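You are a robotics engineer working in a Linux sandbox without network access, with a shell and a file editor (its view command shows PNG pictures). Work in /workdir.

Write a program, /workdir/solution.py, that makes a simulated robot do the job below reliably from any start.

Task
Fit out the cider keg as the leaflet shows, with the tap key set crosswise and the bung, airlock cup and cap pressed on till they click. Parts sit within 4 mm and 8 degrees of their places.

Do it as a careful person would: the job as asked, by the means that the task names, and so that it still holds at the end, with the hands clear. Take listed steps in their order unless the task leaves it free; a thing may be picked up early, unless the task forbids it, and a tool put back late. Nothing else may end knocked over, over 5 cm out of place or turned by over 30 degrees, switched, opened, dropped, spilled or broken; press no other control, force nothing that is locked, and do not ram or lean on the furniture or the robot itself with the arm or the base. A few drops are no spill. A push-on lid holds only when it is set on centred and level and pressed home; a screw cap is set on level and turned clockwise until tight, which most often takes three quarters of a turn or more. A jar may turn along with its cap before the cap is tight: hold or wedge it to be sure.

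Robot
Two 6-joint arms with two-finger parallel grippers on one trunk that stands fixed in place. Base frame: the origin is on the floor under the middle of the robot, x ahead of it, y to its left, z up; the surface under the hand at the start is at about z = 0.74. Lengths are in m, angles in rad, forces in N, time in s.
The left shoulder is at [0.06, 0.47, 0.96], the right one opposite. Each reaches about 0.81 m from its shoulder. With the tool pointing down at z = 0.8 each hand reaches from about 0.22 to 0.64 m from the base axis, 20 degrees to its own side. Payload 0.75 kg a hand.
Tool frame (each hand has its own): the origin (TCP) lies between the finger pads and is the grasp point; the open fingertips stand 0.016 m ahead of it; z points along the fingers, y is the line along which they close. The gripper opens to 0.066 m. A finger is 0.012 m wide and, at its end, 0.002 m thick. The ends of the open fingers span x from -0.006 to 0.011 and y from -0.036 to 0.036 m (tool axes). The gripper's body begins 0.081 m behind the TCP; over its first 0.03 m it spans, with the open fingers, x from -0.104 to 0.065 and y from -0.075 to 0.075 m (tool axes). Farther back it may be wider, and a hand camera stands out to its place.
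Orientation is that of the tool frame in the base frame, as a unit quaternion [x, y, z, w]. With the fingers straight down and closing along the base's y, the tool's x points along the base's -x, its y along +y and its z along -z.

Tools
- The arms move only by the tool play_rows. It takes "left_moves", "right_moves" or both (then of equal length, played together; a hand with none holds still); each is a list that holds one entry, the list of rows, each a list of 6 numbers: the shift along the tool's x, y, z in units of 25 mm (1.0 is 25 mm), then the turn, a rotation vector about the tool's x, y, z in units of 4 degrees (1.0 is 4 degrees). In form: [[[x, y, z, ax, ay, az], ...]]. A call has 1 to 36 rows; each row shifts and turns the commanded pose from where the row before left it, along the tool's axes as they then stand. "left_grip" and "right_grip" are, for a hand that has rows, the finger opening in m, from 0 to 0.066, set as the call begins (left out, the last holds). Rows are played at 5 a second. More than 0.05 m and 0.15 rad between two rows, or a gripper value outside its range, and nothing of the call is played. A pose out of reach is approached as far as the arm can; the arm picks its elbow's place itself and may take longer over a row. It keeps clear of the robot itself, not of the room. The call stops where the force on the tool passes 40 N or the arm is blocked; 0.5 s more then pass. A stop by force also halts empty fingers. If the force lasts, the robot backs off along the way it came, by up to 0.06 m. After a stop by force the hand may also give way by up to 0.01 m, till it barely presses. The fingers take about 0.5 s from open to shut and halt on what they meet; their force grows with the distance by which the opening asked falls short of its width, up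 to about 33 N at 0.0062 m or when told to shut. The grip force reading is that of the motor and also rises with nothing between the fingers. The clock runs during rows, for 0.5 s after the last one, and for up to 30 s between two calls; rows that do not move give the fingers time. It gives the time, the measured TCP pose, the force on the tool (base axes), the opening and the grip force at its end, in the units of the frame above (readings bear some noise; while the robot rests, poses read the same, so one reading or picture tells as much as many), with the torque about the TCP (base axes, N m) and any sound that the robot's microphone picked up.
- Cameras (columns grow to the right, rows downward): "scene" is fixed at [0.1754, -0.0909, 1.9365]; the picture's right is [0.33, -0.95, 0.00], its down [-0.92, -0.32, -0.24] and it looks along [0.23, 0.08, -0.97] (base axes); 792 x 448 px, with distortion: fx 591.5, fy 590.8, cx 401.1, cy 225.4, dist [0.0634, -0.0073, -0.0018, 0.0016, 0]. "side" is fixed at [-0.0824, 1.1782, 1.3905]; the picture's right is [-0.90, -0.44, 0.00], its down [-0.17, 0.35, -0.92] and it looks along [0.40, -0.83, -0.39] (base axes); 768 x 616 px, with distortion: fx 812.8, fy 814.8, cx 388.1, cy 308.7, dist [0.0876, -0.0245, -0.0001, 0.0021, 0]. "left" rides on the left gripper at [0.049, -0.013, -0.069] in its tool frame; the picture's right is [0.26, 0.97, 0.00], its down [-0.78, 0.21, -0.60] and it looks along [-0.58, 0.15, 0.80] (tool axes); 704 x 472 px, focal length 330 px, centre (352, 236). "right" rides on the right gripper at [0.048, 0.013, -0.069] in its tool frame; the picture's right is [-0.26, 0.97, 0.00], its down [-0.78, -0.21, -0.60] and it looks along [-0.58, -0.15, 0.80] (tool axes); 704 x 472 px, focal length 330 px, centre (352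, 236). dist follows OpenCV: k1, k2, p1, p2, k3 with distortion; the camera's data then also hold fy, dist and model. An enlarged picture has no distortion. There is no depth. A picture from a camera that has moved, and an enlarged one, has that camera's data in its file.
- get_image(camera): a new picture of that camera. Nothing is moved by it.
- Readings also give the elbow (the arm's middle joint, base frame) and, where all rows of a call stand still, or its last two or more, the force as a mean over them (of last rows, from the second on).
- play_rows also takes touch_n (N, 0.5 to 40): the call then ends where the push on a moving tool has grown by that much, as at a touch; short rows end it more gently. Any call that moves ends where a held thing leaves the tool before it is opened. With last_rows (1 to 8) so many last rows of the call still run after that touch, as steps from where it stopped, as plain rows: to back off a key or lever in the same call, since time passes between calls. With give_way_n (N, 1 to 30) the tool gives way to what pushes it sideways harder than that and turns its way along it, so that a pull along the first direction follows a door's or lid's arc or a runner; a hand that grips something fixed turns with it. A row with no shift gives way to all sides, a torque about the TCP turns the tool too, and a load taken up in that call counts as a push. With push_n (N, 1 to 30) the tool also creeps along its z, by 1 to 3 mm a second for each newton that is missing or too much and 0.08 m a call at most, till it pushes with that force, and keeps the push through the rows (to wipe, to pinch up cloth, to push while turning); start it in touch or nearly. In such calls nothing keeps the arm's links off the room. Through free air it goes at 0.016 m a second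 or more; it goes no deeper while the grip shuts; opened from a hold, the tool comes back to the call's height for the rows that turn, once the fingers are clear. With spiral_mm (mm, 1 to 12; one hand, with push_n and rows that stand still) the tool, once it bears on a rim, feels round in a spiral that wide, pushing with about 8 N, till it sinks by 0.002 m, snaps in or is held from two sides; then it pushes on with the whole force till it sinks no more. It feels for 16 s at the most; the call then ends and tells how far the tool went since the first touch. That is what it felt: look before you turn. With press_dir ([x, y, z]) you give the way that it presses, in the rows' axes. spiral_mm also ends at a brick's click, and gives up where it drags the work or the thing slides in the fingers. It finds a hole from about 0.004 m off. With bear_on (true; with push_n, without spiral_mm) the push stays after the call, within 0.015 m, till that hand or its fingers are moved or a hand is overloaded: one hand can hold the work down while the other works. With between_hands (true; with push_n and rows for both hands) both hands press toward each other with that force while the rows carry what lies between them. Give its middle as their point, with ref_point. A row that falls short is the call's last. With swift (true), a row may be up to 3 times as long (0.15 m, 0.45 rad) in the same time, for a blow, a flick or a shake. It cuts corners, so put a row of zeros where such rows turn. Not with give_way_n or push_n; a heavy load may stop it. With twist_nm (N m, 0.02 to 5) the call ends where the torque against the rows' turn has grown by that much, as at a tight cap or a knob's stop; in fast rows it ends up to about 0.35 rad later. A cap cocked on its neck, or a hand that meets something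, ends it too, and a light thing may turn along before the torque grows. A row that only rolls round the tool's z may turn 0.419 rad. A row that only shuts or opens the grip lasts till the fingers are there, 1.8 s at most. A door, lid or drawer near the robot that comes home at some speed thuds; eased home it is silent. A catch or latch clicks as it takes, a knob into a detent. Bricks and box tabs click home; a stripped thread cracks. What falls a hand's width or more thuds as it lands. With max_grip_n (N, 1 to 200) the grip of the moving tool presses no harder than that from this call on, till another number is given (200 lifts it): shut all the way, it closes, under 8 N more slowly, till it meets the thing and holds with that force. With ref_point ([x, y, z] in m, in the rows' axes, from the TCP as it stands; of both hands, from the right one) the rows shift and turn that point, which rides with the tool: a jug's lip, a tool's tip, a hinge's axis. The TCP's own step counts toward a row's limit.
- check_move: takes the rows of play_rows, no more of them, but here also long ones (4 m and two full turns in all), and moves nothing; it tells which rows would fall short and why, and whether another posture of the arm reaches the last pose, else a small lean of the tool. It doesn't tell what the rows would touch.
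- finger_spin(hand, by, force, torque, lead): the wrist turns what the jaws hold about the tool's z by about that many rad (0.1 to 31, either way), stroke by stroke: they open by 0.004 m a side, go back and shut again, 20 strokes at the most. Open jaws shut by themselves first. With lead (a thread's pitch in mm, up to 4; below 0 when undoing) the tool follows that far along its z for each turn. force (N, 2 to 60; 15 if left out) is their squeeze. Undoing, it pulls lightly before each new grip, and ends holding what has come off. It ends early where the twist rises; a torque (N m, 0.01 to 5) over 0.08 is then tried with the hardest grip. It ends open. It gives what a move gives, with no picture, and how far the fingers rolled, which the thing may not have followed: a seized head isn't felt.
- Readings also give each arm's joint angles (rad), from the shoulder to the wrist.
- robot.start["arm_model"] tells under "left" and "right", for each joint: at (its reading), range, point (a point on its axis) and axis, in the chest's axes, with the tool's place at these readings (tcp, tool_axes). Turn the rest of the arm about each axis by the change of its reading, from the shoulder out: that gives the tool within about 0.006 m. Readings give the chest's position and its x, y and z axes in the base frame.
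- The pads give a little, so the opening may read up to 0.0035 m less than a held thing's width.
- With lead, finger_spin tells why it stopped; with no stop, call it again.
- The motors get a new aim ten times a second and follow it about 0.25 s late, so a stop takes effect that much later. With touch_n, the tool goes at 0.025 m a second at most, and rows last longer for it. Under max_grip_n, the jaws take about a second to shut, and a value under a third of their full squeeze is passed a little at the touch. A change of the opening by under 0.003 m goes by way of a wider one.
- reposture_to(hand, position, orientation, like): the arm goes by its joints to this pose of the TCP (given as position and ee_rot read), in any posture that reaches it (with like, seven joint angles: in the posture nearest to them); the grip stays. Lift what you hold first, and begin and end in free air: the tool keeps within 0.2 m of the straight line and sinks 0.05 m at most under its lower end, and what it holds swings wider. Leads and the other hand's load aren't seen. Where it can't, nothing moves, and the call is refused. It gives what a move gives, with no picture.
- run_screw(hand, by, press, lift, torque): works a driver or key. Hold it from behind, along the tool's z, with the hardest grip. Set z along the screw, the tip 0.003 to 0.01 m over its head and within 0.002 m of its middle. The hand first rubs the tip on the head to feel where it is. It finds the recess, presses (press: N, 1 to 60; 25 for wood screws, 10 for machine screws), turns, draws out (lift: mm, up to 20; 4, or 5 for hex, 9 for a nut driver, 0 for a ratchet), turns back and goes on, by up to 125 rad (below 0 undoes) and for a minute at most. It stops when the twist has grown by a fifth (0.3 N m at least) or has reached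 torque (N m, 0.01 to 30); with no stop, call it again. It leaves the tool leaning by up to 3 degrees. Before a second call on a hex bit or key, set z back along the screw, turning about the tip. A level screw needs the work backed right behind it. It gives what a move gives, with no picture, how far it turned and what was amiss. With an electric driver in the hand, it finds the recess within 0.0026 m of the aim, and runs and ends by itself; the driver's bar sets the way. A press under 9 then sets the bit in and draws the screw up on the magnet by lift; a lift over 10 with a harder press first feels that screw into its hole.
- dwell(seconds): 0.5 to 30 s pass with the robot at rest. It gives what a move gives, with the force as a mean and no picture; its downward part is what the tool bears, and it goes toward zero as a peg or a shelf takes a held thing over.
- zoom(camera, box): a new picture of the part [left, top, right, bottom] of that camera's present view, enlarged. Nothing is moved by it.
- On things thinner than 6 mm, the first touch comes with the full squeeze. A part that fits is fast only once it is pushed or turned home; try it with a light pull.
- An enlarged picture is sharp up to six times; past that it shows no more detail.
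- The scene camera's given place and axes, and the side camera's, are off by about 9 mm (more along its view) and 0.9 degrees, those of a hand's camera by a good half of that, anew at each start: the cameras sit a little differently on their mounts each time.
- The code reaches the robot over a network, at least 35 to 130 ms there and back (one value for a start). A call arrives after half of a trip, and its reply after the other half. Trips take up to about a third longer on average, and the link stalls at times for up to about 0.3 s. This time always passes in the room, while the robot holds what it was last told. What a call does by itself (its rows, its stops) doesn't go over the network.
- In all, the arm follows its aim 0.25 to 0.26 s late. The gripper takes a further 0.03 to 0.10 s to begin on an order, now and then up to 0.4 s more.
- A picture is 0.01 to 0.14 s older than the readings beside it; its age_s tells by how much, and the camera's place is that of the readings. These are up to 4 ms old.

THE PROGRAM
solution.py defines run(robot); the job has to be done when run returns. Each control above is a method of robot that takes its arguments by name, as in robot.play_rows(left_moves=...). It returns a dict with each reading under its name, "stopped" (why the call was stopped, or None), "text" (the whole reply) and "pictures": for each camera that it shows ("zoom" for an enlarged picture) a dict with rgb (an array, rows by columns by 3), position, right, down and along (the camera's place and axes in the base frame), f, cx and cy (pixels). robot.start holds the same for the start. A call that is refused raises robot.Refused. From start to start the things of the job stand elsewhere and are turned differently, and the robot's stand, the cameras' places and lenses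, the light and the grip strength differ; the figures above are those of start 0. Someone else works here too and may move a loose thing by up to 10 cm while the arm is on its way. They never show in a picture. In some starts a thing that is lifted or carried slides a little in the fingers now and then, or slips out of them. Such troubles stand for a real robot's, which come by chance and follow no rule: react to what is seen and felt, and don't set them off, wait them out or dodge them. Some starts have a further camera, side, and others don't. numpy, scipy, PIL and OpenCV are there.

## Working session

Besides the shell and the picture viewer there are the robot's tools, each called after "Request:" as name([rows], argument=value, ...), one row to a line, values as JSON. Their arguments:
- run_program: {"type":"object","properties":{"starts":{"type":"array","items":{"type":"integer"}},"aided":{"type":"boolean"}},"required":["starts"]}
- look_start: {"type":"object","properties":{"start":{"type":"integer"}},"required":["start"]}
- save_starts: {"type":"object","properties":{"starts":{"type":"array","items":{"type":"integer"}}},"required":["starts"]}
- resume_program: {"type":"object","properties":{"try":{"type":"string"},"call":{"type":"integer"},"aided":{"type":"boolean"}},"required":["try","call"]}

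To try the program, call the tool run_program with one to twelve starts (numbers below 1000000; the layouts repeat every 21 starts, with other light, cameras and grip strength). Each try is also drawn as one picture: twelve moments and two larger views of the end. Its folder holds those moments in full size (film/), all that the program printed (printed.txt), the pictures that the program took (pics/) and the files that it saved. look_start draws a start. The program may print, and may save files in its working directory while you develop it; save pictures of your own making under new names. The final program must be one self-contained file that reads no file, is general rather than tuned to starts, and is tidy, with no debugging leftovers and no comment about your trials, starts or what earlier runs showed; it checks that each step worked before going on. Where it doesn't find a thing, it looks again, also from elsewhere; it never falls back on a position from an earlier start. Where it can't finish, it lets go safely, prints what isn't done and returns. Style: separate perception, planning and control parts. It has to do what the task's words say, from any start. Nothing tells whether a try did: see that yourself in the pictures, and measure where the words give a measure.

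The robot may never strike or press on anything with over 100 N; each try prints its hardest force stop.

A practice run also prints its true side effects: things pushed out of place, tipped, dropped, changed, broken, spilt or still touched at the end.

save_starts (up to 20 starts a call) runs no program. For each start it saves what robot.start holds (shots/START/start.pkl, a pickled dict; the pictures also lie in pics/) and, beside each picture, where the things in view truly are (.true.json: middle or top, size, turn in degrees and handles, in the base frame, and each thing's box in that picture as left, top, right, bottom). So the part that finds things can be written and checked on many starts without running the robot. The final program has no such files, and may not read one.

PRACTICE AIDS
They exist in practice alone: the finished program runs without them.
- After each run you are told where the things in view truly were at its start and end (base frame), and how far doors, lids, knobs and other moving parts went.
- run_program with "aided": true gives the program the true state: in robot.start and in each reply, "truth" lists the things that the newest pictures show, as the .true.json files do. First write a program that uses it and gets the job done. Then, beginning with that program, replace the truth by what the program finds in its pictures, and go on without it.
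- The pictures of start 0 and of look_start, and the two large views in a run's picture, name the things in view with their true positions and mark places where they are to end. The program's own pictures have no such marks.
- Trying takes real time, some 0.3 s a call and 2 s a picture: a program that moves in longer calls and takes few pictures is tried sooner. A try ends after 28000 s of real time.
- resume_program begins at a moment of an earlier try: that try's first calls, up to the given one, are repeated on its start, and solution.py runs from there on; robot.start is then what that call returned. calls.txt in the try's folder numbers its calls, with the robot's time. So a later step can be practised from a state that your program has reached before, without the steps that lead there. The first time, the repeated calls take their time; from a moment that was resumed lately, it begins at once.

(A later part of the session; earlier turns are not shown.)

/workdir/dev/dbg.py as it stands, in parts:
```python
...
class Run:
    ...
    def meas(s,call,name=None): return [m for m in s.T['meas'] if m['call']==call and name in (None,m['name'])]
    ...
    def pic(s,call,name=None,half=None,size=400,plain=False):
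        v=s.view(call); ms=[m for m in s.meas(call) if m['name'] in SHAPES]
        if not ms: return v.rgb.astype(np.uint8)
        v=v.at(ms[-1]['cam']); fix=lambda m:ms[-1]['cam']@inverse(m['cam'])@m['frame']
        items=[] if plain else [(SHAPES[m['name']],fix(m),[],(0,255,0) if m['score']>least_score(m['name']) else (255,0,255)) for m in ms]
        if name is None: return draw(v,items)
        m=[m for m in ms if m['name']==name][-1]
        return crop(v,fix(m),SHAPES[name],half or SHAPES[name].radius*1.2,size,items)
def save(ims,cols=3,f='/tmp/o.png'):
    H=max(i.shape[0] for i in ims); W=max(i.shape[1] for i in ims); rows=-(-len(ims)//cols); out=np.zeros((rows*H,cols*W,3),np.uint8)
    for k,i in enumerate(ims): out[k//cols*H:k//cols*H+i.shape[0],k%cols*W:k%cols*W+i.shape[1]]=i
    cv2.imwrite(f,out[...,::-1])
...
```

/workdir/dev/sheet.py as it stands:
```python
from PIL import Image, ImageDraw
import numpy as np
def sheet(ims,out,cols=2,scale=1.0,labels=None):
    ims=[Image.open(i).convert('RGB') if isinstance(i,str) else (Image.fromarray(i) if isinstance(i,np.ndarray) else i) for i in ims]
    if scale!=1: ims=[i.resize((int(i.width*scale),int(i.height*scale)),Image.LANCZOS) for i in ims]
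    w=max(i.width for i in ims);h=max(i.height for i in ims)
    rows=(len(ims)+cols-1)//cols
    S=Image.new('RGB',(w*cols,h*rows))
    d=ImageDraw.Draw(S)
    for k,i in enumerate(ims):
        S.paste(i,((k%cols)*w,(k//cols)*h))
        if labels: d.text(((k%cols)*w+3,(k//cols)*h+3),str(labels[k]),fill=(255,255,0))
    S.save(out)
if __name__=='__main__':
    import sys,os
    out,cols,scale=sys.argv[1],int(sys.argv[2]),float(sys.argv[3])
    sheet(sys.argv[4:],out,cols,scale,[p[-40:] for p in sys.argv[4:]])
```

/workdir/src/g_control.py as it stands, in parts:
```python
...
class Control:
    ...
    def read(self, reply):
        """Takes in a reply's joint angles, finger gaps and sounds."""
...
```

```bash
cd /workdir && sed -n 110,490p src/f_plan.py
```

```text
    for shape, frame in obstacles:
        near = np.linalg.norm(centres - apply(frame, shape.middle), axis=-1) < shape.radius + radii + least[..., None]
        distance = np.full(near.shape, np.inf)
        distance[near] = shape.distance(apply(inverse(frame), centres[near]), 0.11)
        least = np.minimum(least, (distance - radii).min(-1))
    return least


def padded(balls):
    """The radii of balls on the hand, grown with their distance from the fingertips."""
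    return balls[:, 3] + 0.035 * np.maximum(np.linalg.norm(balls[:, :3], axis=1) - 25 * MM, 0)


def tightness(clearance):
    """The cost of passing a thing so closely."""
    return np.where(clearance > LEAST_CLEARANCE, 1.5 * np.maximum(1 - clearance / EASY_CLEARANCE, 0) ** 2, np.inf)


def hands_apart(taker, taken_opening, giver, held_opening):
    """The cost of the taker's tool coming to its poses beside the giver's, and of the giver leaving."""
    balls, costs = hand_balls(round(taken_opening / MM)), []
    relative = inverse(giver) @ taker
    for opening, frames in ((held_opening, (relative, backed(relative, 25 * MM))),
                            (held_opening + 2 * ROOMS[1], (relative, shifted(relative, 20 * MM * UP)))):
        centres = apply(np.stack(frames), balls[:, :3])
        costs.append(gap(centres, padded(balls), [(hand_shape(round(opening / MM)), np.eye(4))]).min(0))
    return 2 * tightness(np.minimum(*costs) - 1.5 * MM)


@functools.lru_cache(None)
def hand_over_costs(name):
    """What it costs to pass a part from each grip (rows) to each grip (columns)."""
    grips, turns = GRIPS[name], spins(name, 45)
    return np.array([[hands_apart(turns @ taker.frame, taker.opening(ROOMS[0]), giver.frame, giver.width).min()
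                      for taker in grips] for giver in grips]) + HAND_OVER_COST


def keg_pushes():
    """Pushes on the keg's side: tool poses to start from, and the keg's step for each metre pushed."""
    for x, end in itertools.product((-84, -60, 0, 60, 84), (1, -1)):
        point = np.array([x, end * (np.sqrt(barrel_radius(x) ** 2 - 20 ** 2) + HOVER / MM), 116]) * MM
        headings = np.arange(-60, 61, 20)[:, None] - 90 * end
        turns = leaning(headings * DEG, np.arange(20, 81, 10) * DEG).reshape(-1, 3, 3)
        spin = -end * point[0] / KEG_GYRATION ** 2
        step = np.array([0, -end, 0, 0, 0, spin]) / (1 + (spin * KEG_GYRATION) ** 2)
        yield pose(point - turns @ FINGERTIP, turns), step


def straying(move):
    """How far a move takes the keg out of place, as a share of what may be left at the end."""
    points = np.array([np.zeros(3), SHAPES["keg"].middle])
    shift = np.linalg.norm(apply(move, points) - points, axis=1).max()
    return max(shift / (45 * MM), abs(heading_of(move)) / (27 * DEG))


class Choice:
    """One way of doing a thing with one hand. The tool's frame and the move are in the thing's frame."""

    def __init__(self, cost, side=None, grip=None, frame=None, opening=None, move=None):
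        self.cost, self.side, self.grip, self.frame, self.opening, self.move = cost, side, grip, frame, opening, move

    def total(self):
        return self.cost + self.grip.cost


class Planner:
    """Chooses poses and paths from the belief. All joint angles here are the true ones."""

    def __init__(self, belief):
        self.belief, self.arms = belief, belief.arms
        self.random = np.random.default_rng(0)

    def posture(self, side):
        return self.belief.joints[side] + self.belief.value[side]

    def load(self, side):
        return next((name for name in PARTS if name in self.belief and self.belief.parent[name] == side), None)

    def obstacles(self, *but):
        return [(FIXTURES, np.eye(4)), *self.belief.things(*but)]

    def clearance(self, side, joints, opening, obstacles, load=None):
        """How far the arm, with a load (name, pose in the hand), stays from the obstacles."""
        balls = hand_balls(round(opening / MM))
        if load is not None:
            points = outline(load[0])
            balls = np.vstack([balls, np.c_[apply(load[1], points[:, :3]), points[:, 3]]])
        elbow, wrist, tool, _ = self.arms[side].chain(joints)
        forearm = wrist[..., None, :] + np.linspace(0.15, 1, 6)[:, None] * (elbow - wrist)[..., None, :]
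        return gap(np.concatenate([apply(tool, balls[:, :3]), forearm], -2), np.r_[padded(balls), [42 * MM] * 6],
                   obstacles)

    def strain(self, side, tools):
        """The joints for sequences of poses (steps, ..., 4, 4) and how awkward each sequence is."""
        arm = self.arms[side]
        joints = arm.joints(tools)
        ease = arm.ease(joints).min(0)
        smooth = np.nan_to_num(np.abs(np.diff(joints, axis=0)).max((0, -1), initial=0), nan=9) < 1.0
        twist = np.nan_to_num(0.1 * joints[0, ..., 3] ** 2 + 0.03 * joints[0, ..., 5] ** 2)
        cramp = 2 * np.maximum(1 - ease / 0.5, 0) ** 2 + 60 * np.maximum(0.1 - ease, 0)
        return joints, np.where((ease > 0.025) & smooth, twist + cramp, np.inf)

    def rate(self, side, tools, width, obstacles, lifted=None, load=None):
        """The cost and the finger opening for reaching each tool pose along its z.

        lifted: where the tool goes with the load; only the shut hand has to fit there.
        """
        steps = [tools, backed(tools, 0.35 * STAND_OFF), backed(tools, STAND_OFF)]
        joints, cost = self.strain(side, np.stack(steps[::-1] + [tools] + (lifted or [])))
        some, opening = np.isfinite(cost), np.zeros(len(tools))
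        if not some.any():
            return cost, opening
        options = [min(width + 2 * room, WIDEST) for room in ROOMS]
        tight = np.array([tightness(self.clearance(side, joints[:3, some], option, obstacles).min(0)) + 0.5 * rank
                          for rank, option in enumerate(options)])
        cost[some] += tight.min(0)
        opening[some] = np.array(options)[tight.argmin(0)]
        some = np.isfinite(cost)
        if lifted and some.any():
            others = [thing for thing in obstacles if thing[0] is not SHAPES[load]]
            cost[some] += 0.5 * tightness(self.clearance(side, joints[4:, some], width, others).min(0))
        return cost, opening

    def best_spin(self, side, name, part, goal, frame, width, obstacles, grip=None):
        """The best turn of a grip (the tool's pose in the part's frame) for moving a part to a goal."""
        frames = spins(name) @ frame
        lifted = [nudged(part, share * step_between(part, goal)) @ frames for share in (0.4, 1)]
        cost, opening = self.rate(side, part @ frames, width, [*obstacles, (SHAPES[name], part)], lifted, name)
        best = cost.argmin()
        return Choice(cost[best], side, grip, frames[best], opening[best])

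    def fitting(self, side, name, frame, width):
        """How a hand that holds the part by this grip best sets it into its seat."""
        seat = SEATS[name]
        part = shifted(self.belief[seat.base] @ seat.frame, seat.fall * UP)
        over = shifted(part, (seat.depth + 15 * MM) * UP)
        return self.best_spin(side, name, part, over, frame, width, self.obstacles(name))

    def nearest(self, name, frames, width):
        """The easiest of some tool poses, given in the frame of a part that stays where it is."""
        frames, best = (spins(name)[:, None] @ np.array(frames)).reshape(-1, 4, 4), Choice(np.inf)
        tools = self.belief[name] @ frames
        for side in SIDES:
            cost, openings = self.rate(side, tools, width, self.obstacles())
            cost += 4 * (1 + tools[:, 2, 2]) + 3 * np.linalg.norm(tools[:, :3, 3] - self.belief[side][:3, 3], axis=1)
            i = cost.argmin()
            best = min(best, Choice(cost[i], side, None, frames[i], openings[i]), key=lambda option: option.cost)
        return best

    def tapping(self, name):
        """The hand and pose that put the shut fingertips just over the top of a part."""
        top = (SHAPES[name].high[2] + HOVER) * UP
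        turns = leaning(0, np.arange(10, 75, 10) * DEG)
        return self.nearest(name, pose(top - turns @ FINGERTIP, turns), 0)

    def holding(self, name):
        """The hand and pose that grip a part in its seat."""
        grips = grips_at((0, 0, SEATS[name].hold), 36, range(30, 85, 10))
        choice = self.nearest(name, [grip.frame for grip in grips], grips[0].width)
        choice.grip = grips[0]
        return choice

    def setting_down(self, side, name, width):
        """A free spot on the table for the part in a hand. The choice's frame is the tool's pose in the room."""
        held, obstacles, best = inverse(self.belief.value[name]), self.obstacles(name), Choice(np.inf)
        draw = self.random.uniform
        for tilts in (STEADY_TILTS[name], range(0, 181, 20)):
            for tilt in self.random.choice(tilts, 80) if best.side is None else ():
                turn = turns_of(tilt, draw(0, 360))
                part = shifted(resting(name, turn, draw((0.28, -0.42), (0.55, 0.42))), 0.6 * HOVER * UP)
                if gap(apply(part, outline(name)[:, :3])[None], 0, self.belief.things(name))[0] > 50 * MM:
                    choice = self.best_spin(side, name, part, shifted(part, LIFT * UP), held, width, obstacles)
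                    choice.frame = part @ choice.frame
                    best = min(best, choice, key=lambda option: option.cost)
        return best

    def parting(self, side, name, grip):
        """The finger opening for letting a part go and drawing back."""
        tool = self.belief[side]
        return self.rate(side, tool[None], grip.width, self.obstacles(name))[1][0] or grip.opening(ROOMS[1])

    def prospects(self, name, hand_overs):
        """For each hand and grip, the cost of fitting the part with at most so many hand-overs."""
        own = np.array([grip.cost for grip in GRIPS[name]])
        costs = {side: own + [self.fitting(side, name, grip.frame, grip.width).cost if grip.fits else np.inf
                              for grip in GRIPS[name]] for side in SIDES}
        for _ in range(hand_overs):
            costs = {side: np.minimum(costs[side], own + (hand_over_costs(name) + costs[other(side)]).min(1))
                     for side in SIDES}
        return costs

    def picking(self, name):
        """The hand and grip to take a part with, so that it can be fitted afterwards."""
        part, obstacles, best = self.belief[name], self.obstacles(name), Choice(np.inf)
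        over = shifted(part, (LIFT + (SEATS[name].depth if self.belief.parent[name] else 0)) * UP)
        for hand_overs in (0, 3):
            options = [(cost + extra, side, grip, backed(grip.frame, short))
                       for side, costs in self.prospects(name, hand_overs).items()
                       for grip, cost in zip(GRIPS[name], costs) for short, extra in ((0, 0), (SHALLOW, SHALLOW_COST))]
            for cost, side, grip, frame in sorted(options, key=lambda option: option[0]):
                if cost < best.cost:
                    choice = self.best_spin(side, name, part, over, frame, grip.width, obstacles, grip)
                    choice.cost += cost
                    best = min(best, choice, key=lambda option: option.cost)
            if best.cost < HAND_OVER_COST + 2:
                break
        return best

    def supposing(self, name, frame):
        """A planner for the room as it would be with a thing at another pose."""
        belief = copy.copy(self.belief)
        belief.value = {**belief.value, name: inverse(belief[belief.parent[name]]) @ frame}
        return Planner(belief)

    def propped(self, name):
        """Whether a part stands against the block that the key is in, and would fall if that were jogged."""
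        belief = self.belief
        if not (name in belief and "key" in belief and belief.parent["key"] == "tall block"):
            return False
        points = apply(belief[name], outline(name)[:, :3])
        return belief[name][2, 2] > 0.9 and gap(points, 0, [(SHAPES["tall block"], belief["tall block"])]) < 10 * MM

    def in_reach(self, name):
        """Whether a part's seat is within easy reach, and the part can be taken where it is."""
        if min(map(min, self.prospects(name, 0).values())) > HAND_OVER_COST:
            return False
        return self.belief.parent[name] is not None or self.picking(name).side is not None

    def key_turning(self):
        """The turn of the key in its block that spares the most trouble later, if any does."""
        key, obstacles, best = self.belief["key"], self.obstacles("key"), Choice(self.picking("key").cost - 1)
        for turn in (-25, 25, -45, 45, -70, 70) if best.cost > HAND_OVER_COST - 1 else ():
            move = pose(rotation=rot_about(2, turn * DEG))
            choice = min((self.best_spin(side, "key", key, key @ move, grip.frame, grip.width, obstacles, grip)
                          for side in SIDES for grip in GRIPS["key"] if grip.fits), key=Choice.total)
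            choice.move, choice.cost = move, 0.5 * choice.total()
            if choice.cost < best.cost:
                choice.cost += self.supposing("key", key @ move).picking("key").cost
                best = min(best, choice, key=lambda option: option.cost)
        return best

    def shoving(self, trouble):
        """The push on the keg's side that lessens trouble(planner) the most, if any does."""
        keg, obstacles, best = self.belief["keg"], self.obstacles(), Choice(trouble(self) - 1)
        others = np.vstack([apply(self.belief[name], outline(name)[:, :3]) for name in SHAPES
                            if name in self.belief and not self.belief.rides_on(name, "keg")])
        for frames, twist in keg_pushes():
            for length in np.array([30, 45, 60, 75]) * MM:
                goal, move = keg @ nudged(np.eye(4), twist * length), nudged(np.eye(4), twist * (length + 1.5 * HOVER))
                gaps = SHAPES["keg"].distance(apply(inverse(np.array([keg, goal])), others), 0.05)
                if (gaps[1] < np.minimum(gaps[0], 15 * MM)).any():
                    break
                costs = {side: 0.5 * self.rate(side, keg @ frames, 0, obstacles, [goal @ frames], "keg")[0]
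                         for side in SIDES}
                side = min(SIDES, key=lambda side: costs[side].min())
                if costs[side].min() < best.cost:
                    cost = costs[side].min() + trouble(self.supposing("keg", goal))
                    if cost < best.cost:
                        best = Choice(cost, side, frame=frames[costs[side].argmin()], move=move)
        return best

    def meeting(self, name, giver, width):
        """Where the giver holds a part out, and how the other hand takes it: (tool pose, choice)."""
        taker, held = other(giver), self.belief.value[name]
        options = []
        for grip, cost in zip(GRIPS[name], self.prospects(name, 2)[taker]):
            if np.isfinite(cost):
                frames, opening = spins(name, 15) @ grip.frame, grip.opening(ROOMS[0])
                costs = cost + hands_apart(frames, opening, inverse(held), width)
                options += [Choice(total, taker, grip, frame, opening)
                            for total, frame in zip(costs, frames) if total < np.inf]
        options = sorted(options, key=lambda option: option.cost)[:40]
        if not options:
            return None, None
        count, draw = 6000, self.random.uniform
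        drawn = self.random.integers(len(options), size=count)
        axes = leaning(draw(-1.2, 1.2, count) - SIDES[giver] * 1.3, draw(0, 1.9, count))
        offers = pose(draw((0.26, -0.14, 1.0), (0.46, 0.14, 1.2), (count, 3)), axes @ rot_about(2, draw(-3, 3, count)))
        takes = offers @ held @ np.array([option.frame for option in options])[drawn]
        give_joints, give_cost = self.strain(giver, np.stack([offers, backed(offers, STAND_OFF)]))
        take_joints, take_cost = self.strain(taker, np.stack([takes, backed(takes, 1.5 * STAND_OFF)]))
        skyward = (takes @ self.belief.value[taker + " camera"])[:, 2, 2]
        costs = give_cost + take_cost + np.array([option.cost for option in options])[drawn]
        costs += np.maximum(skyward + 0.6, 0)
        obstacles = self.obstacles(name)
        for i in np.argsort(costs)[:60]:
            choice, links = options[drawn[i]], self.arms[giver].body(give_joints[0, i], width)[1:]
            if np.isfinite(costs[i]) and min(
                    self.clearance(giver, give_joints[:, i], WIDEST, obstacles, (name, held)).min(),
                    self.clearance(taker, take_joints[:, i], WIDEST, obstacles + links).min()) > 25 * MM:
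                return offers[i], choice
        return None, None

    def viewpoints(self, side, point, distances):
        """Free postures from which a hand's camera sees the point past its fingers, the easiest first."""
        tries, draw = 3000, self.random.uniform
        toward = point - self.arms[side].shoulder
        axes = leaning(np.arctan2(toward[1], toward[0]) + draw(-1.4, 1.4, tries), draw(-0.4, 1.1, tries))
        axes = axes @ rot_about(2, draw(-1.2, 1.2, tries))
        ahead = self.belief.value[side + " camera"][:3, 3] + np.outer(
            draw(*distances, tries), unit(np.array([-0.3, 0.12 * SIDES[side], 0.95])))
        joints, cost = self.strain(side, pose(point - (axes @ ahead[..., None])[..., 0], axes)[None])
        joints = joints[0][np.argsort(cost)[:min(400, np.sum(cost < 1.2))]]
        if not len(joints):
            return joints
        return joints[self.clearance(side, joints, WIDEST, self.surroundings(side)) > 50 * MM]

    def watching(self, side, name, later):
        """The postures from which a hand's camera tells the most about a part's place on the keg.

        later: the poses that the other hand has yet to take.
        """
        belief, arm = self.belief, self.arms[other(side)]
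        points = apply(belief[name], outline(name)[:, :3])
        target = 0.65 * points.mean(0) + 0.35 * apply(belief["keg"], SHAPES["keg"].middle)
        links = [link for tool in later for link in arm.body(arm.joints(tool), WIDEST)]
        covers = [(*thing, 3 * MM) for thing in belief.things(name) + belief.body(other(side))]
        covers.append((SHAPES[name], belief[name], -0.5 * MM))
        doubt, gains = belief.doubt(name, "keg")[:3, :3] * np.outer([1, 1, 0.6], [1, 1, 0.6]), []
        for joints in self.viewpoints(side, target, (0.26, 0.52))[::4]:
            posed = belief.posed(side, joints)
            eye = posed[side + " camera"][:3, 3]
            share = np.mean(~hidden(points, eye, [*covers, (*posed.body(side)[0], 3 * MM)]))
            if share > 0.15 and self.clearance(side, joints[None], WIDEST, links)[0] > 40 * MM:
                way = unit(points.mean(0) - eye)
                across = np.trace(doubt) - way @ doubt @ way
                gains.append((share * across / (0.4 + np.linalg.norm(target - eye)), joints))
        return [joints for _, joints in sorted(gains, key=lambda pair: -pair[0])[:4]]

    def least_known(self, side, postures, name):
        """The posture in which it is least sure where the hand's camera would see a thing."""
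        doubts = [np.diag(self.belief.posed(side, joints).doubt(name, side + " camera")) for joints in postures]
        return postures[np.argmax(doubts @ np.repeat([1, 0.02], 3))]

    def farthest_clear(self, side, tools):
        """The joints for the last of a row of poses up to which the way is free, or None."""
        joints, load = self.arms[side].joints(np.array(tools)), self.load(side)
        good = np.logical_and.accumulate(self.arms[side].ease(joints) > [0] + [0.1] * (len(tools) - 1))
        if not good[0]:
            return None
        clearance = self.clearance(side, joints[good], self.belief.opening[side], self.surroundings(side),
                                   load and (load, self.belief.value[load]))
        return joints[np.sum(np.logical_and.accumulate(clearance[1:] > min(clearance[0], 15 * MM) - 2 * MM))]

    def elbow_room(self, side, opening):
        """How far the arm and its load now are from everything else, with the fingers so far open."""
        load = self.load(side)
        return self.clearance(side, self.posture(side)[None], opening, self.surroundings(side),
                              load and (load, self.belief.value[load]))[0]

    def surroundings(self, side):
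        return self.obstacles(self.load(side)) + self.belief.body(other(side))

    def path(self, side, goal, opening, wanted):
        """Joint waypoints to the goal that keep about the wanted clearance, or None."""
        start, obstacles, load = self.posture(side), self.surroundings(side), self.load(side)
        load = load and (load, self.belief.value[load])
        arm = self.arms[side]
        ends = self.clearance(side, np.array([start, goal]), opening, obstacles, load)
        low, high = arm.limits[:, 0] + 0.1, arm.limits[:, 1] - 0.1

        def raised(joints, by):
            return np.clip(joints + by * np.array([0, -1, 0.25, 0, 0, 0]), low, high) if by else joints

        lifts = sorted(itertools.product((0, 0.15, 0.35, 0.7), repeat=2), key=sum)
        routes = [[start, raised(start, a), raised(goal, b), goal] for a, b in lifts]
        for _ in range(60):
            vias = [raised(q + self.random.normal(0, 0.25, 6), self.random.uniform(0.1, 0.9)) for q in (start, goal)]
            routes.append([start, *np.where(np.arange(6) == 4, np.maximum(vias, 0.3), vias), goal])
        for share in (1, 0.4):
            for route in routes:
                joints = np.vstack([np.linspace(a, b, 2 + int(np.abs(b - a).max() / 0.03))
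                                    for a, b in zip(route, route[1:])])
                steps = np.linalg.norm(np.diff(arm.tool(joints)[:, :3, 3], axis=0), axis=1)
                gone = np.r_[0, np.cumsum(steps)]
                need = np.minimum(np.minimum(ends[0] - 2 * MM + 0.15 * share * gone,
                                             ends[1] - 2 * MM + 0.15 * share * (gone[-1] - gone)), share * wanted)
                if all((self.clearance(side, joints[part], opening, obstacles, load) >= need[part]).all()
                       for part in (slice(None, None, 5), slice(None))):
                    return joints
        return None
```

```bash
cd /workdir && grep -n "cup" runs/052_start190/log.txt | sed -n 1,62p | cut -c1-130; cat > /tmp/v.py <<'E'
exec(open('/workdir/dev/dbg.py').read())
R=Run('052_start190')
ims=[]
for c in (268,462,495,504,516,529):
    if R.meas(c,'cup'):
        ims.append(R.pic(c,'cup',half=0.075,size=300,plain=True)); ims.append(R.pic(c,'cup',half=0.075,size=300))
save(ims,4)
E
python /tmp/v.py
```

```text
14:   #13 search scene cup [622.8 24.4 778.5] tilt 1
81:   #71 see s/cup 0.57 n167 d[0.5 0.3 -1.0][0.1 -0.1 0.0] sd[1.2 0.7 2.3]
200:   #159 see s/cup 0.57 n167 d[0.4 0.2 -0.8][0.0 -0.0 0.0] sd[1.0 0.6 2.0]
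292:   #216 see s/cup 0.57 n167 d[0.4 0.2 -0.7][0.0 -0.0 -0.0] sd[1.0 0.6 1.8]
362:   #262 see s/cup 0.57 n167 d[0.3 0.1 -0.6][0.0 -0.0 0.0] sd[0.9 0.5 1.7]
363:#262 t=378 FIT cup
364:#262 t=378 PICK cup
365:#262 t=378 GRASP cup R x0 z58 w36 p70 o58 c7.1
368:   #265 see r/cup 0.26 n118 d[-1.1 -0.8 3.1][-0.0 0.0 0.1] sd[1.2 1.2 2.0]
369:   #266 see r/cup 0.34 n130 d[-1.0 -0.6 3.2][0.0 0.0 0.4] sd[3.2 3.5 3.3]
371:   #268 see r/cup 0.29 n139 d[-0.1 -0.3 0.3][-0.1 -0.0 0.0] sd[0.8 0.8 0.7]
372:   #269 see r/cup 0.23 n136 d[-0.3 -0.2 0.3][0.1 0.0 -0.1] sd[2.9 3.4 2.4]
373:Setback: the cup is not where it was
374:#269 SETBACK the cup is not where it was
388:   #282 search scene cup [628.3 26.1 778.7] tilt 0
390:#282 t=400 FIT cup
391:#282 t=400 PICK cup
392:#282 t=400 GRASP cup R x0 z58 w36 p55 o58 c7.6
395:   #285 see r/cup 0.32 n150 d[1.3 0.7 2.7][0.2 -1.0 1.6] sd[3.5 4.3 3.6]
396:   #286 see r/cup 0.30 n144 d[1.3 0.5 2.7][0.1 -1.1 2.4] sd[4.5 5.6 4.0]
397:Setback: the cup is not where it was
398:#286 SETBACK the cup is not where it was
415:   #302 search scene cup [629.2 26.5 778.5] tilt 2
417:#302 t=427 FIT cup
418:#302 t=427 PICK cup
419:#302 t=427 GRASP cup R x0 z58 w36 p70 o58 c7.4
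422:   #305 see r/cup 0.29 n132 d[-1.1 -0.8 2.1][-0.5 0.3 1.0] sd[4.5 4.9 4.6]
423:   #306 see r/cup 0.43 n150 d[-1.2 -0.6 2.0][-0.3 0.5 1.0] sd[5.4 5.9 5.3]
425:   #308 see r/cup 0.22 n122 d[-0.4 -0.1 0.2][0.0 -0.1 -0.1] sd[1.0 1.1 0.8]
426:   #309 see r/cup 0.20 n121 d[-0.3 -0.1 0.3][0.1 -0.2 0.0] sd[3.0 3.4 2.4]
427:Setback: the cup is not where it was
428:#309 SETBACK the cup is not where it was
442:   #322 search scene cup False
445:   #326 search left cup False
448:   #329 search right cup False
451:   #332 search left cup False
454:   #335 search right cup False
457:   #338 search left cup False
460:   #347 search right cup False
462:#348 t=515 FIT cup
463:Setback: the cup is not to be seen
464:#348 SETBACK the cup is not to be seen
477:   #360 search scene cup [628.2 26.3 778.8] tilt 0
479:#360 t=517 FIT cup
480:#360 t=517 PICK cup
481:#360 t=517 GRASP cup R x0 z58 w36 p55 o58 c7.6
484:   #363 see r/cup 0.24 n121 d[1.7 -1.4 0.1][-0.2 0.0 -1.1] sd[4.5 5.8 4.7]
485:   #364 see r/cup 0.26 n96 d[1.5 -1.4 0.3][-0.2 -0.1 -1.0] sd[5.3 6.8 5.1]
486:Setback: the cup is not where it was
487:#364 SETBACK the cup is not where it was
504:   #380 search scene cup False
507:   #384 search left cup False
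510:   #391 search right cup False
513:   #394 search left cup False
516:   #404 search right cup False
519:   #409 search left cup False
522:   #412 search right cup False
524:#413 t=610 FIT cup
525:Setback: the cup is not to be seen
526:#413 SETBACK the cup is not to be seen
539:   #425 search scene cup False
542:   #427 search left cup False
```

```bash
cd /workdir && cat src/c_vision.py
```

```text
# ======================================================================================
# Perception: pictures, edge matching and pose fitting
# ======================================================================================

class View:
    """A picture without lens distortion and the pose of the camera that took it."""

    def __init__(self, rgb, frame, focal, centre):
        self.rgb, self.frame, self.focal = np.asarray(rgb, np.float32), frame, focal
        self.centre, self.size = np.array(centre, float), np.array(rgb.shape[1::-1])

    @classmethod
    def of(cls, picture):
        axes = np.array([picture["right"], picture["down"], picture["along"]]).T
        frame = pose(picture["position"], Rotation.from_matrix(axes).as_matrix())
        return cls(picture["rgb"], frame, picture["f"], (picture["cx"] - 0.5, picture["cy"] - 0.5))

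    @property
    def eye(self):
        return self.frame[:3, 3]

    def at(self, frame):
        return View(self.rgb, frame, self.focal, self.centre)

    def project(self, points):
        local = (points - self.eye) @ self.frame[:3, :3]
        return local[..., :2] / np.maximum(local[..., 2:], 1e-6) * self.focal + self.centre

    def rays(self, pixels):
        flat = (np.asarray(pixels, float) - self.centre) / self.focal
        return np.concatenate([flat, np.ones_like(flat[..., :1])], -1) @ self.frame[:3, :3].T

    def on_level(self, pixels, height):
        rays = self.rays(pixels)
        return self.eye + rays * (height - self.eye[2]) / np.minimum(rays[..., 2:], -1e-6)

    def contains(self, pixels, border=0):
        return ((pixels >= border) & (pixels <= self.size - 1 - border)).all(-1)

    def pixel_size(self, point):
        return max((point - self.eye) @ self.frame[:3, 2], 0.02) / self.focal

    def sample(self, pixels):
        return sample(self.rgb, pixels)

    def aimed(self, point, half_width, cell):
        """The picture as a camera turned to the point would have taken it, a pixel to a cell."""
        half = int(half_width / cell)
        turn = rot_between(self.frame[:3, 2], point - self.eye) @ self.frame[:3, :3]
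        out = View(np.zeros((2 * half + 1, 2 * half + 1, 3)), pose(self.eye, turn),
                   np.linalg.norm(point - self.eye) / cell, (half, half))
        pixels = self.project(self.eye + out.rays(np.indices(out.size).T))
        shrink = cell / self.pixel_size(point)
        source = cv2.GaussianBlur(self.rgb, (0, 0), 0.4 * shrink) if shrink > 1.3 else self.rgb
        out.rgb = sample(source, pixels)
        return out, self.contains(pixels, 2)


def sample(image, pixels):
    pixels = np.clip(pixels, -9, 3e4).astype(np.float32)
    return cv2.remap(image, pixels[..., 0], pixels[..., 1], cv2.INTER_LINEAR, borderMode=cv2.BORDER_REPLICATE)


BURNT = 247
RAY_STEPS = np.r_[0.8, 1.6, 2.6, np.arange(4, 30, 2.0), np.geomspace(30, 300, 24)] * MM


def hidden(points, eye, covers):
    """Which of the points lie behind one of the covers, each a (shape, pose, margin)."""
    out = np.zeros(len(points), bool)
    for shape, frame, margin in covers:
        starts, end = apply(inverse(frame), points), apply(inverse(frame), eye)
        ways, lengths = unit(end - starts), np.linalg.norm(end - starts, axis=1)
        for solid in () if shape.clear else shape.solids:
            bounds = np.array([solid.corners.min(0) - margin, solid.corners.max(0) + margin])
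            with np.errstate(divide="ignore", invalid="ignore"):
                sides = (bounds[:, None] - starts) / ways
            enter = np.maximum(sides.min(0).max(1), RAY_STEPS[0])
            leave = np.minimum(sides.max(0).min(1), lengths - 20 * MM)
            rays = (enter < leave) & ~out
            if rays.any():
                trail = starts[rays] + np.linspace(enter[rays], leave[rays], 24)[..., None] * ways[rays]
                out[rays] = (solid.distance(trail) < margin).any(0)
    return out


def visible_edges(view, shape, frame, covers, step):
    """The shape's edges that the view shows: points and tangents in the shape's own frame.

    The points are a step apart at the shape's middle, and closer where it is nearer the camera.
    """
    eye = apply(inverse(frame), view.eye)
    points, tangents = shape.edges(eye, step / 3)
    ways = unit(eye - points)
    shares = np.linalg.norm(eye - shape.middle) / np.linalg.norm(eye - points, axis=1) / 3
    keep = np.diff(np.floor(np.cumsum(shares)), prepend=0) > 0
    keep &= view.contains(view.project(apply(frame, points)), 3)
    keep &= np.linalg.norm(np.cross(ways, tangents), axis=1) > 0.25
    keep[keep] = ~hidden(apply(frame, points[keep]), view.eye, covers)
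    if not shape.clear:
        trail = points[keep] + RAY_STEPS[:, None, None] * ways[keep]
        keep[keep] = (shape.distance(trail, MM) > -0.25 * MM).all(0)
    return points[keep], tangents[keep]


def edge_normals(view, frame, points, tangents):
    pixels = view.project(apply(frame, points))
    along = unit(view.project(apply(frame, points + 1e-4 * tangents)) - pixels)
    return pixels, along[:, ::-1] * [1, -1]


def find_edges(view, pixels, normals, reach, keep=4):
    """The clearest colour steps across each edge point: their offsets and strengths (0 to 1)."""
    offsets = np.arange(-np.ceil(reach) - 3, np.ceil(reach) + 3.1, 0.5)
    across = pixels[:, None] + offsets[:, None] * normals[:, None]
    along = normals[:, None, ::-1] * [1, -1]
    colour = sum(view.sample(across + slide * along) for slide in (-1.5, -0.5, 0.5, 1.5)) / 4
    colour = cv2.GaussianBlur(colour, (9, 1), 1.4)
    slope = np.linalg.norm(np.gradient(colour, 0.5, axis=1), axis=-1)
    slope[~view.contains(across, 1)] = 0
    before, here, after = slope[:, :-2], slope[:, 1:-1], slope[:, 2:]
    contrast = here / (colour.mean(-1)[:, 1:-1] + 40) * ((here > before) & (here >= after) & (before * after > 0))
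    exact = offsets[1:-1] + 0.25 * (after - before) / np.maximum(2 * here - before - after, 1e-6)
    strength = contrast ** 2 / (contrast ** 2 + 0.035 ** 2)
    best = np.argsort(-contrast * np.exp(-0.5 * (offsets[1:-1] / reach) ** 2), axis=1)[:, :keep]
    strength = np.take_along_axis(strength, best, 1)
    return np.where(strength > 0, np.take_along_axis(exact, best, 1), 0), strength


class EdgeMatch:
    """A shape's edge points in one view, with the colour steps that lie near them."""

    def __init__(self, view, shape, frame, covers, reach, count):
        self.view, self.shape, self.turn = view, shape, frame[:3, :3]
        self.pixel = view.pixel_size(apply(frame, shape.middle))
        step = max(min(shape.radius, 0.5 * view.size[1] * self.pixel) * 12 / count, 2.5 * self.pixel)
        self.points, tangents = visible_edges(view, shape, frame, covers, step)
        if len(self.points):
            pixels, normals = edge_normals(view, frame, self.points, tangents)
            lit = view.sample(pixels + np.array([-3, 0, 3])[:, None, None] * normals).min((0, 2)) < BURNT
            self.points, self.pixels, self.normals = self.points[lit], pixels[lit], normals[lit]
        if len(self.points):
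            self.offsets, self.strength = find_edges(view, self.pixels, self.normals,
                                                     np.clip(reach / self.pixel, 3, 40))

    def place(self, frame):
        """The points at another pose, and their gaps to the colour steps. A round thing's spin moves none."""
        if self.shape.round:
            frame = pose(frame[:3, 3], rot_between(self.turn[:, 2], frame[:3, 2]) @ self.turn)
        placed = apply(frame, self.points)
        return placed, self.offsets - np.sum((self.view.project(placed) - self.pixels) * self.normals, 1)[:, None]

    def residuals(self, frame, blur):
        """How far each point is from its edge (pixels), how sure that is, and the Jacobian."""
        view, (placed, gaps) = self.view, self.place(frame)
        weights = self.strength * np.exp(-0.5 * (gaps / blur) ** 2)
        total = weights.sum(1)
        local = (placed - view.eye) @ view.frame[:3, :3]
        slope = np.c_[self.normals, -np.sum(self.normals * local[:, :2], 1) / local[:, 2]]
        slope = (slope * view.focal / local[:, 2:]) @ view.frame[:3, :3].T
        jacobian = np.c_[slope, np.cross(placed - frame[:3, 3], slope)]
        return (weights * gaps).sum(1) / (total + 1e-9), total / (total + 0.15), jacobian

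    def support(self, frame, tolerance):
        return (self.strength * np.exp(-0.5 * (self.place(frame)[1] / tolerance) ** 2)).max(1)


class Fit:
    """A fitted pose, its covariance, and the share of the expected edges that were found."""

    def __init__(self, frame, covariance, score, count):
        self.frame, self.covariance, self.score, self.count = frame, covariance, score, count


def fit_pose(views, shape, start, prior, covariance, covers=(), reach=3 * MM, rounds=3, count=160):
    """Moves the shape from start till its edges lie on those of the views."""
    frame, stiffness = start, np.linalg.inv(covariance)
    for turn in range(rounds):
        width = reach * 0.45 ** turn
        matches = [EdgeMatch(view, shape, frame, covers, 1.5 * width, count) for view in views]
        matches = [match for match in matches if len(match.points) > 3]
        if not matches:
            return Fit(start, covariance, 0.0, 0)
        for share in (0.6, 0.5, 0.4, 0.3, 0.25, 0.2, 0.2):
            normal, pull = stiffness.copy(), stiffness @ step_between(frame, prior)
            for match in matches:
                blur = max(share * width / match.pixel, 0.7)
                gaps, weights, jacobian = match.residuals(frame, blur)
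                weighted = jacobian.T * weights / (blur ** 2 + 0.5) / max(1.0, len(gaps) / 40)
                normal += weighted @ jacobian
                pull += weighted @ gaps
            frame = nudged(frame, np.linalg.solve(normal, pull))
    support = np.concatenate([match.support(frame, max(1.0, 0.3 * MM / match.pixel)) for match in matches])
    return Fit(frame, np.linalg.inv(normal), support.mean(), len(support))


def edge_maps(rgb, directions=8):
    """For each direction, how clearly the picture has an edge with that normal (0 to 1)."""
    smooth = cv2.GaussianBlur(rgb, (0, 0), 0.8)
    scale = 1 / (8 * (smooth.mean(-1) + 40))
    dx, dy = cv2.Sobel(smooth, cv2.CV_32F, 1, 0), cv2.Sobel(smooth, cv2.CV_32F, 0, 1)
    xx, xy, yy = ((a * b).sum(-1) * scale ** 2 for a, b in ((dx, dx), (dx, dy), (dy, dy)))
    energy = xx + yy + 1e-9
    maps = []
    for turn in np.arange(directions) * np.pi / directions:
        cos, sin = float(np.cos(turn)), float(np.sin(turn))
        aligned = (xx * cos * cos + 2 * xy * cos * sin + yy * sin * sin) / energy
        maps.append(energy / (energy + 0.04 ** 2) * (aligned ** 4 - 0.27))
    return maps


def slide_template(maps, pixels, kinds, reach):
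    """The mean of maps[kind] under the pixels, for every shift of up to reach pixels."""
    total, size = np.zeros((2 * reach + 1,) * 2, np.float32), 2 * reach + 1
    count = 0
    for (x, y), kind in zip(np.round(pixels).astype(int) - reach, kinds):
        if min(x, y) >= 0 and max(x, y) + size <= len(maps[kind]):
            total += maps[kind][y:y + size, x:x + size]
            count += 1
    return total / max(count, 1)


def scan(view, shape, frames, reach, cell, covers=(), keep=3):
    """Slides the shape, in each of the poses, across the view by up to reach.

    Returns the best places as (score, pose); each pose is swung about the camera.
    """
    middle = apply(frames[0], shape.middle)
    distance = np.linalg.norm(middle - view.eye)
    aimed, valid = view.aimed(middle, reach + min(1.25 * shape.radius, 0.9 * distance) + 2 * cell, cell)
    maps, steps = [m * valid for m in edge_maps(aimed.rgb)], int(reach / cell)
    found = []
    for frame in frames:
        points, tangents = visible_edges(view, shape, frame, covers, max(2 * cell, shape.radius / 16))
        if len(points) < 8:
            continue
        pixels, normals = edge_normals(aimed, frame, points, tangents)
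        kinds = np.round(np.arctan2(normals[:, 1], normals[:, 0]) * len(maps) / np.pi).astype(int) % len(maps)
        score = slide_template(maps, pixels, kinds, steps)
        peaks = np.argwhere(score >= cv2.dilate(score, np.ones((7, 7))))
        for y, x in peaks[np.argsort(-score[tuple(peaks.T)])[:keep]]:
            swing = rot_between(middle - view.eye, aimed.rays(aimed.centre + (x - steps, y - steps)))
            found.append((score[y, x], pose(view.eye, swing) @ shifted(frame, -view.eye)))
    return sorted(found, key=lambda item: -item[0])[:keep]


def silhouettes(view, shape, frame, reach, keep=5):
    """The poses within reach at which a shape of convex solids shows darkest against what is round it."""
    points, tangents = visible_edges(view, shape, frame, [], 3 * MM)
    pixels, normals = edge_normals(view, frame, points, tangents)
    owners = np.argmin([solid.distance(points) for solid in shape.solids], 0)
    middles = view.project(apply(frame, [solid.points.mean(0) for solid in shape.solids]))
    outward = 5 * normals * np.sign(np.sum((pixels - middles[owners]) * normals, 1))[:, None]
    light = cv2.GaussianBlur(np.log(view.rgb.mean(-1) + 20), (0, 0), 2)
    steps, found = np.arange(-reach, reach, 0.8 * MM), []
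    for depth in steps[::2]:
        shifts = np.array(list(itertools.product(steps, steps, [depth]))) @ view.frame[:3, :3].T
        moved = view.project(apply(frame, points) + shifts[:, None])
        contrast = np.tanh(2 * (sample(light, moved + outward) - sample(light, moved - outward))).mean(1)
        found.append((contrast.max(), shifted(frame, shifts[contrast.argmax()])))
    return [frame for _, frame in sorted(found, key=lambda item: -item[0])[:keep]]
```

View /tmp/o.png

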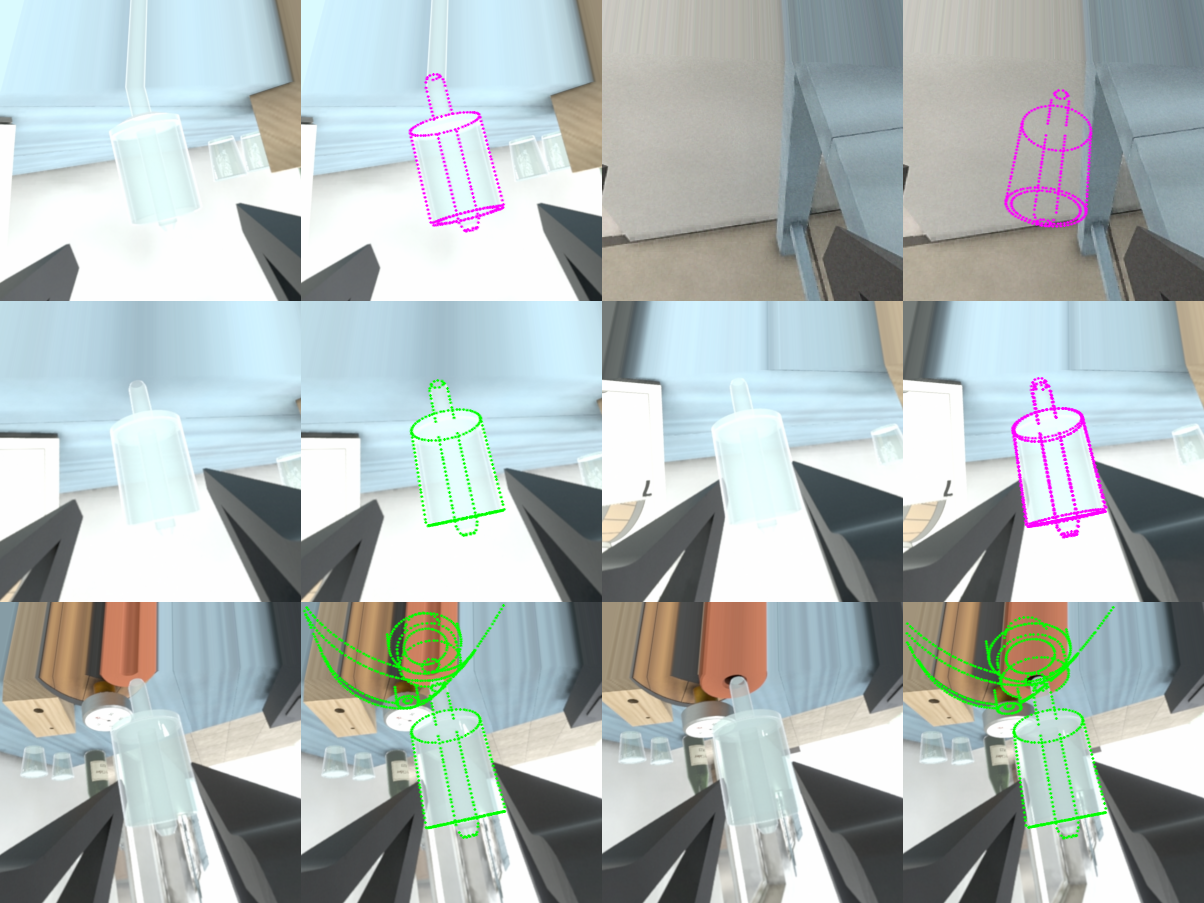

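```bash
cd /workdir && cat dev/replay.py && grep -n "meas" dev/trace.py | head -20 && ls runs | tail -40 | tr '\n' ' ' && du -sh runs && df -h /workdir | tail -1
```

```text
# replays Sight on the pictures of a run
exec(open('/workdir/dev/dbg.py').read()); import re
class Pics:
    """a robot that answers zoom from the recorded scene pictures of calls a..b"""
    def __init__(s,R,a,b):
        s.start=START0; s.Refused=KeyError; s.P=[]
        for c in range(a,b+1):
            k,arg,rec=R.T['calls'][c-1]
            if k=='zoom' and arg['camera']=='scene': s.P.append(dict(rec['pictures']['zoom'],rgb=R.view(c).rgb.astype(np.uint8)))
        s.P.sort(key=lambda p:p['f']); s.one=s.P[0]
    def zoom(s,camera,box):
        one=s.one; H,W=one['rgb'].shape[:2]; m=W/(box[2]-box[0])
        if m<1.05: return dict(pictures=dict(zoom=one))
        p=dict(one,f=one['f']*m,cx=(one['cx']-box[0])*m,cy=(one['cy']-box[1])*m); v=View.of(p)
        out=np.zeros((H,W,3),np.float32); pts=v.eye+v.rays(np.indices((W,H)).T)
        for q in s.P:
            w=View.of(q); u=w.project(pts); ok=w.contains(u,-1); new=w.sample(u)
            if q is not one and ok.sum()>50: new=new*np.median(out[ok]+1,0)/np.median(new[ok]+1,0)
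            out[ok]=new[ok]
        p['rgb']=np.clip(out,0,255).astype(np.uint8); return dict(pictures=dict(zoom=p))
def replay(R,a,b):
    """a Job whose belief is that of the last measurement up to call b"""
    P=Pics(R,a,b); J=Job(P); m=[m for m in R.T['meas'] if a<=m['call']<=b and m['camera']=='scene'][0]; B=J.belief
    for k,v in m['value'].items(): B.put(k,v,np.eye(6)*1e-6 if k in SIDES else spread(0.3*MM,0.02*DEG),m['parent'][k])
    for h in SIDES: B.arms[h].shoulder=B.value[h+' shoulder'][:3,3]
    B.joints.update(m['joints']); B.opening.update(m['opening']); J.sight.lenses['scene']=View.of(P.one); return J
def after_drop(R,name):
    txt=open(R.dir+'/log.txt').read(); d=int(re.search(r'#(\d+) SETBACK DROPPED '+name,txt).group(1))
    e=min(int(x) for x in re.findall(r'#(\d+) t=\d+ SEARCH_BY_HAND',txt) if int(x)>d); return d,e
11:_T = dict(calls=[], meas=[], moves=[], npic=0, truth={})
43:    _T['meas'].append(dict(call=view.call, name=name, cam=self.aligned(view).frame, camera=view.camera, expected=e, frame=fit.frame, score=fit.score, prior=prior,
87:_wrap(Sight, 'measure_fingers', after=lambda self, c, out, view: print('   fingers', view.camera, out, _st(step_between(self.mounts[view.camera], self.belief.value[view.camera + ' camera']))))
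113:        m = [m for m in T['meas'] if m['call'] <= call][-1]
049_start6 049_start7 049_start8 049_start9 050_start100 050_start101 050_start102 050_start103 050_start104 050_start105 050_start106 050_start107 050_start108 050_start109 050_start110 050_start111 051_start112 051_start113 051_start114 051_start115 051_start116 051_start117 051_start118 051_start119 051_start120 051_start123 051_start127 051_start140 052_start121 052_start122 052_start124 052_start125 052_start126 052_start138 052_start141 052_start144 052_start148 052_start165 052_start169 052_start190 15G	runs
/dev/vda        252G   17G   65G  21% /
```

```bash
cd /workdir && cat src/d_belief.py | sed -n 1,107p; cat dev/x7.py; cat dev/build.sh
```

```text
# ======================================================================================
# Perception: what is known of the arms, the cameras and the things
# ======================================================================================

JOINT_ERRORS = np.diag((np.array([1.5, 0.5, 0.6, 3.0, 2.0, 3.0]) * DEG) ** 2)
SHOULDER_ERROR = spread((9 * MM, 3 * MM, 1.5 * MM), 0)
HAND_CAMERA_ERROR = spread(7 * MM, 0.55 * DEG)
SCENE_CAMERA_ERROR = spread(12 * MM, 0.8 * DEG)


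class Belief:
    """A Kalman filter over the arms' errors, the camera mounts and the poses of things.

    Each pose is kept in the frame of its parent: the room (None), a hand or another thing.
    A hand's entry is its arm's six joint offsets.
    """

    def __init__(self, arms):
        self.arms, self.joints, self.opening = arms, {}, {}
        self.value, self.parent, self.slot, self.covariance = {}, {}, {}, np.zeros((0, 0))
        for side, arm in arms.items():
            self.put(side, np.zeros(6), JOINT_ERRORS)
            self.put(side + " shoulder", pose(arm.shoulder), SHOULDER_ERROR)

    def put(self, name, value, covariance, parent=None):
        """Enters a thing anew, forgetting what was known of it."""
        if name not in self.slot:
            self.slot[name] = slice(len(self.covariance), len(self.covariance) + 6)
            self.covariance = np.pad(self.covariance, (0, 6))
        slot = self.slot[name]
        self.covariance[slot], self.covariance[:, slot] = 0, 0
        self.covariance[slot, slot] = covariance
        self.value[name], self.parent[name] = value, parent

    def drop(self, name):
        self.value.pop(name, None)

    def __contains__(self, name):
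        return name in self.value and (self.parent[name] is None or self.parent[name] in self)

    def __getitem__(self, name):
        return self.locate(name)[0]

    def locate(self, name):
        """The pose in the room, and how it moves with the filter's state."""
        slope = np.zeros((6, len(self.covariance)))
        if name is None:
            return np.eye(4), slope
        if name in self.arms:
            joints = self.joints[name] + self.value[name]
            slope[:, self.slot[name]] = self.arms[name].jacobian(joints)
            slope[:, self.slot[name + " shoulder"]] = np.eye(6)
            return self.arms[name].tool(joints), slope
        base, slope = self.locate(self.parent[name])
        frame = base @ self.value[name]
        slope = lever(frame[:3, 3] - base[:3, 3]) @ slope
        slope[:, self.slot[name]] = np.kron(np.eye(2), base[:3, :3])
        return frame, slope

    def rides_on(self, name, base):
        return name is not None and (name == base or self.rides_on(self.parent[name], base))

    def things(self, *but):
        """Every known thing as (shape, pose)."""
        return [(shape, self[name]) for name, shape in SHAPES.items() if name in self and name not in but]

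    def body(self, side):
        return self.arms[side].body(self.joints[side] + self.value[side], self.opening[side])

    def posed(self, side, joints):
        """The belief as it would be with an arm at other true joint angles."""
        belief = copy.copy(self)
        belief.joints = {**self.joints, side: joints - self.value[side]}
        return belief

    def relative(self, name, viewer):
        """The thing's pose in the room, and how it moves with the state as seen from the viewer."""
        (frame, slope), (base, base_slope) = self.locate(name), self.locate(viewer)
        return frame, slope - lever(frame[:3, 3] - base[:3, 3]) @ base_slope

    def doubt(self, name, viewer):
        """The covariance of the thing's pose as seen from the viewer, in the room's axes."""
        slope = self.relative(name, viewer)[1]
        return slope @ self.covariance @ slope.T

    def loosen(self, name, covariance, pivot=None):
        """Allows for the thing having moved, round a pivot; both are given in its parent's frame."""
        if pivot is not None:
            shift = lever(self.value[name][:3, 3] - pivot)
            covariance = shift @ covariance @ shift.T
        self.covariance[self.slot[name], self.slot[name]] += covariance

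    def learn(self, name, viewer, fit, prior):
        """Takes in a fit of the thing as seen from the viewer, made under that prior covariance."""
        frame, slope = self.relative(name, viewer)
        gain = self.covariance @ slope.T @ np.linalg.inv(prior)
        step = step_between(frame, fit.frame)
        change = gain @ step
        curvature = spread(0.03 * np.linalg.norm(step[:3]), 0.03 * np.linalg.norm(step[3:]))
        self.covariance = self.covariance - gain @ (prior - fit.covariance - curvature) @ gain.T
        for key, value in self.value.items():
            part = change[self.slot[key]]
            self.value[key] = value + part if key in self.arms else nudged(value, part)
        for side, arm in self.arms.items():
            arm.shoulder = self.value[side + " shoulder"][:3, 3]


# practice only: drop parts once, after the lift
_pick, _dropped = Job.pick, set()
def _dropping(self, name):
    _pick(self, name)
    if name not in _dropped and not (name == 'thermometer' and self.belief.parent['key'] == 'tall block'):
        _dropped.add(name); side = self.held.side
        rng = np.random.default_rng(int(abs(self.belief.value['scene camera'][:3, 3].sum()) * 1e6) + PARTS.index(name))
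        if rng.random() < (0.25 if name == 'key' else 0.7):
            with contextlib.suppress(Setback):
                self.control.line(side, nudged(self.belief[side], np.r_[rng.normal(0, 0.004, 2), 0, rng.normal(0, 0.12, 3)]))
            self.control.grip(side, min(self.held.grip.width + 8 * MM, WIDEST)); self.control.grip(side, WIDEST); self.control.grip(side, 0)
            raise Setback('DROPPED ' + name)
Job.pick = _dropping
#!/bin/bash
# build.sh [final]
cd /workdir
if [ "$1" = final ]; then cat src/*.py > solution.py; else cat src/*.py dev/trace.py $@ > solution.py; fi
python -m py_compile solution.py && wc -l solution.py
```

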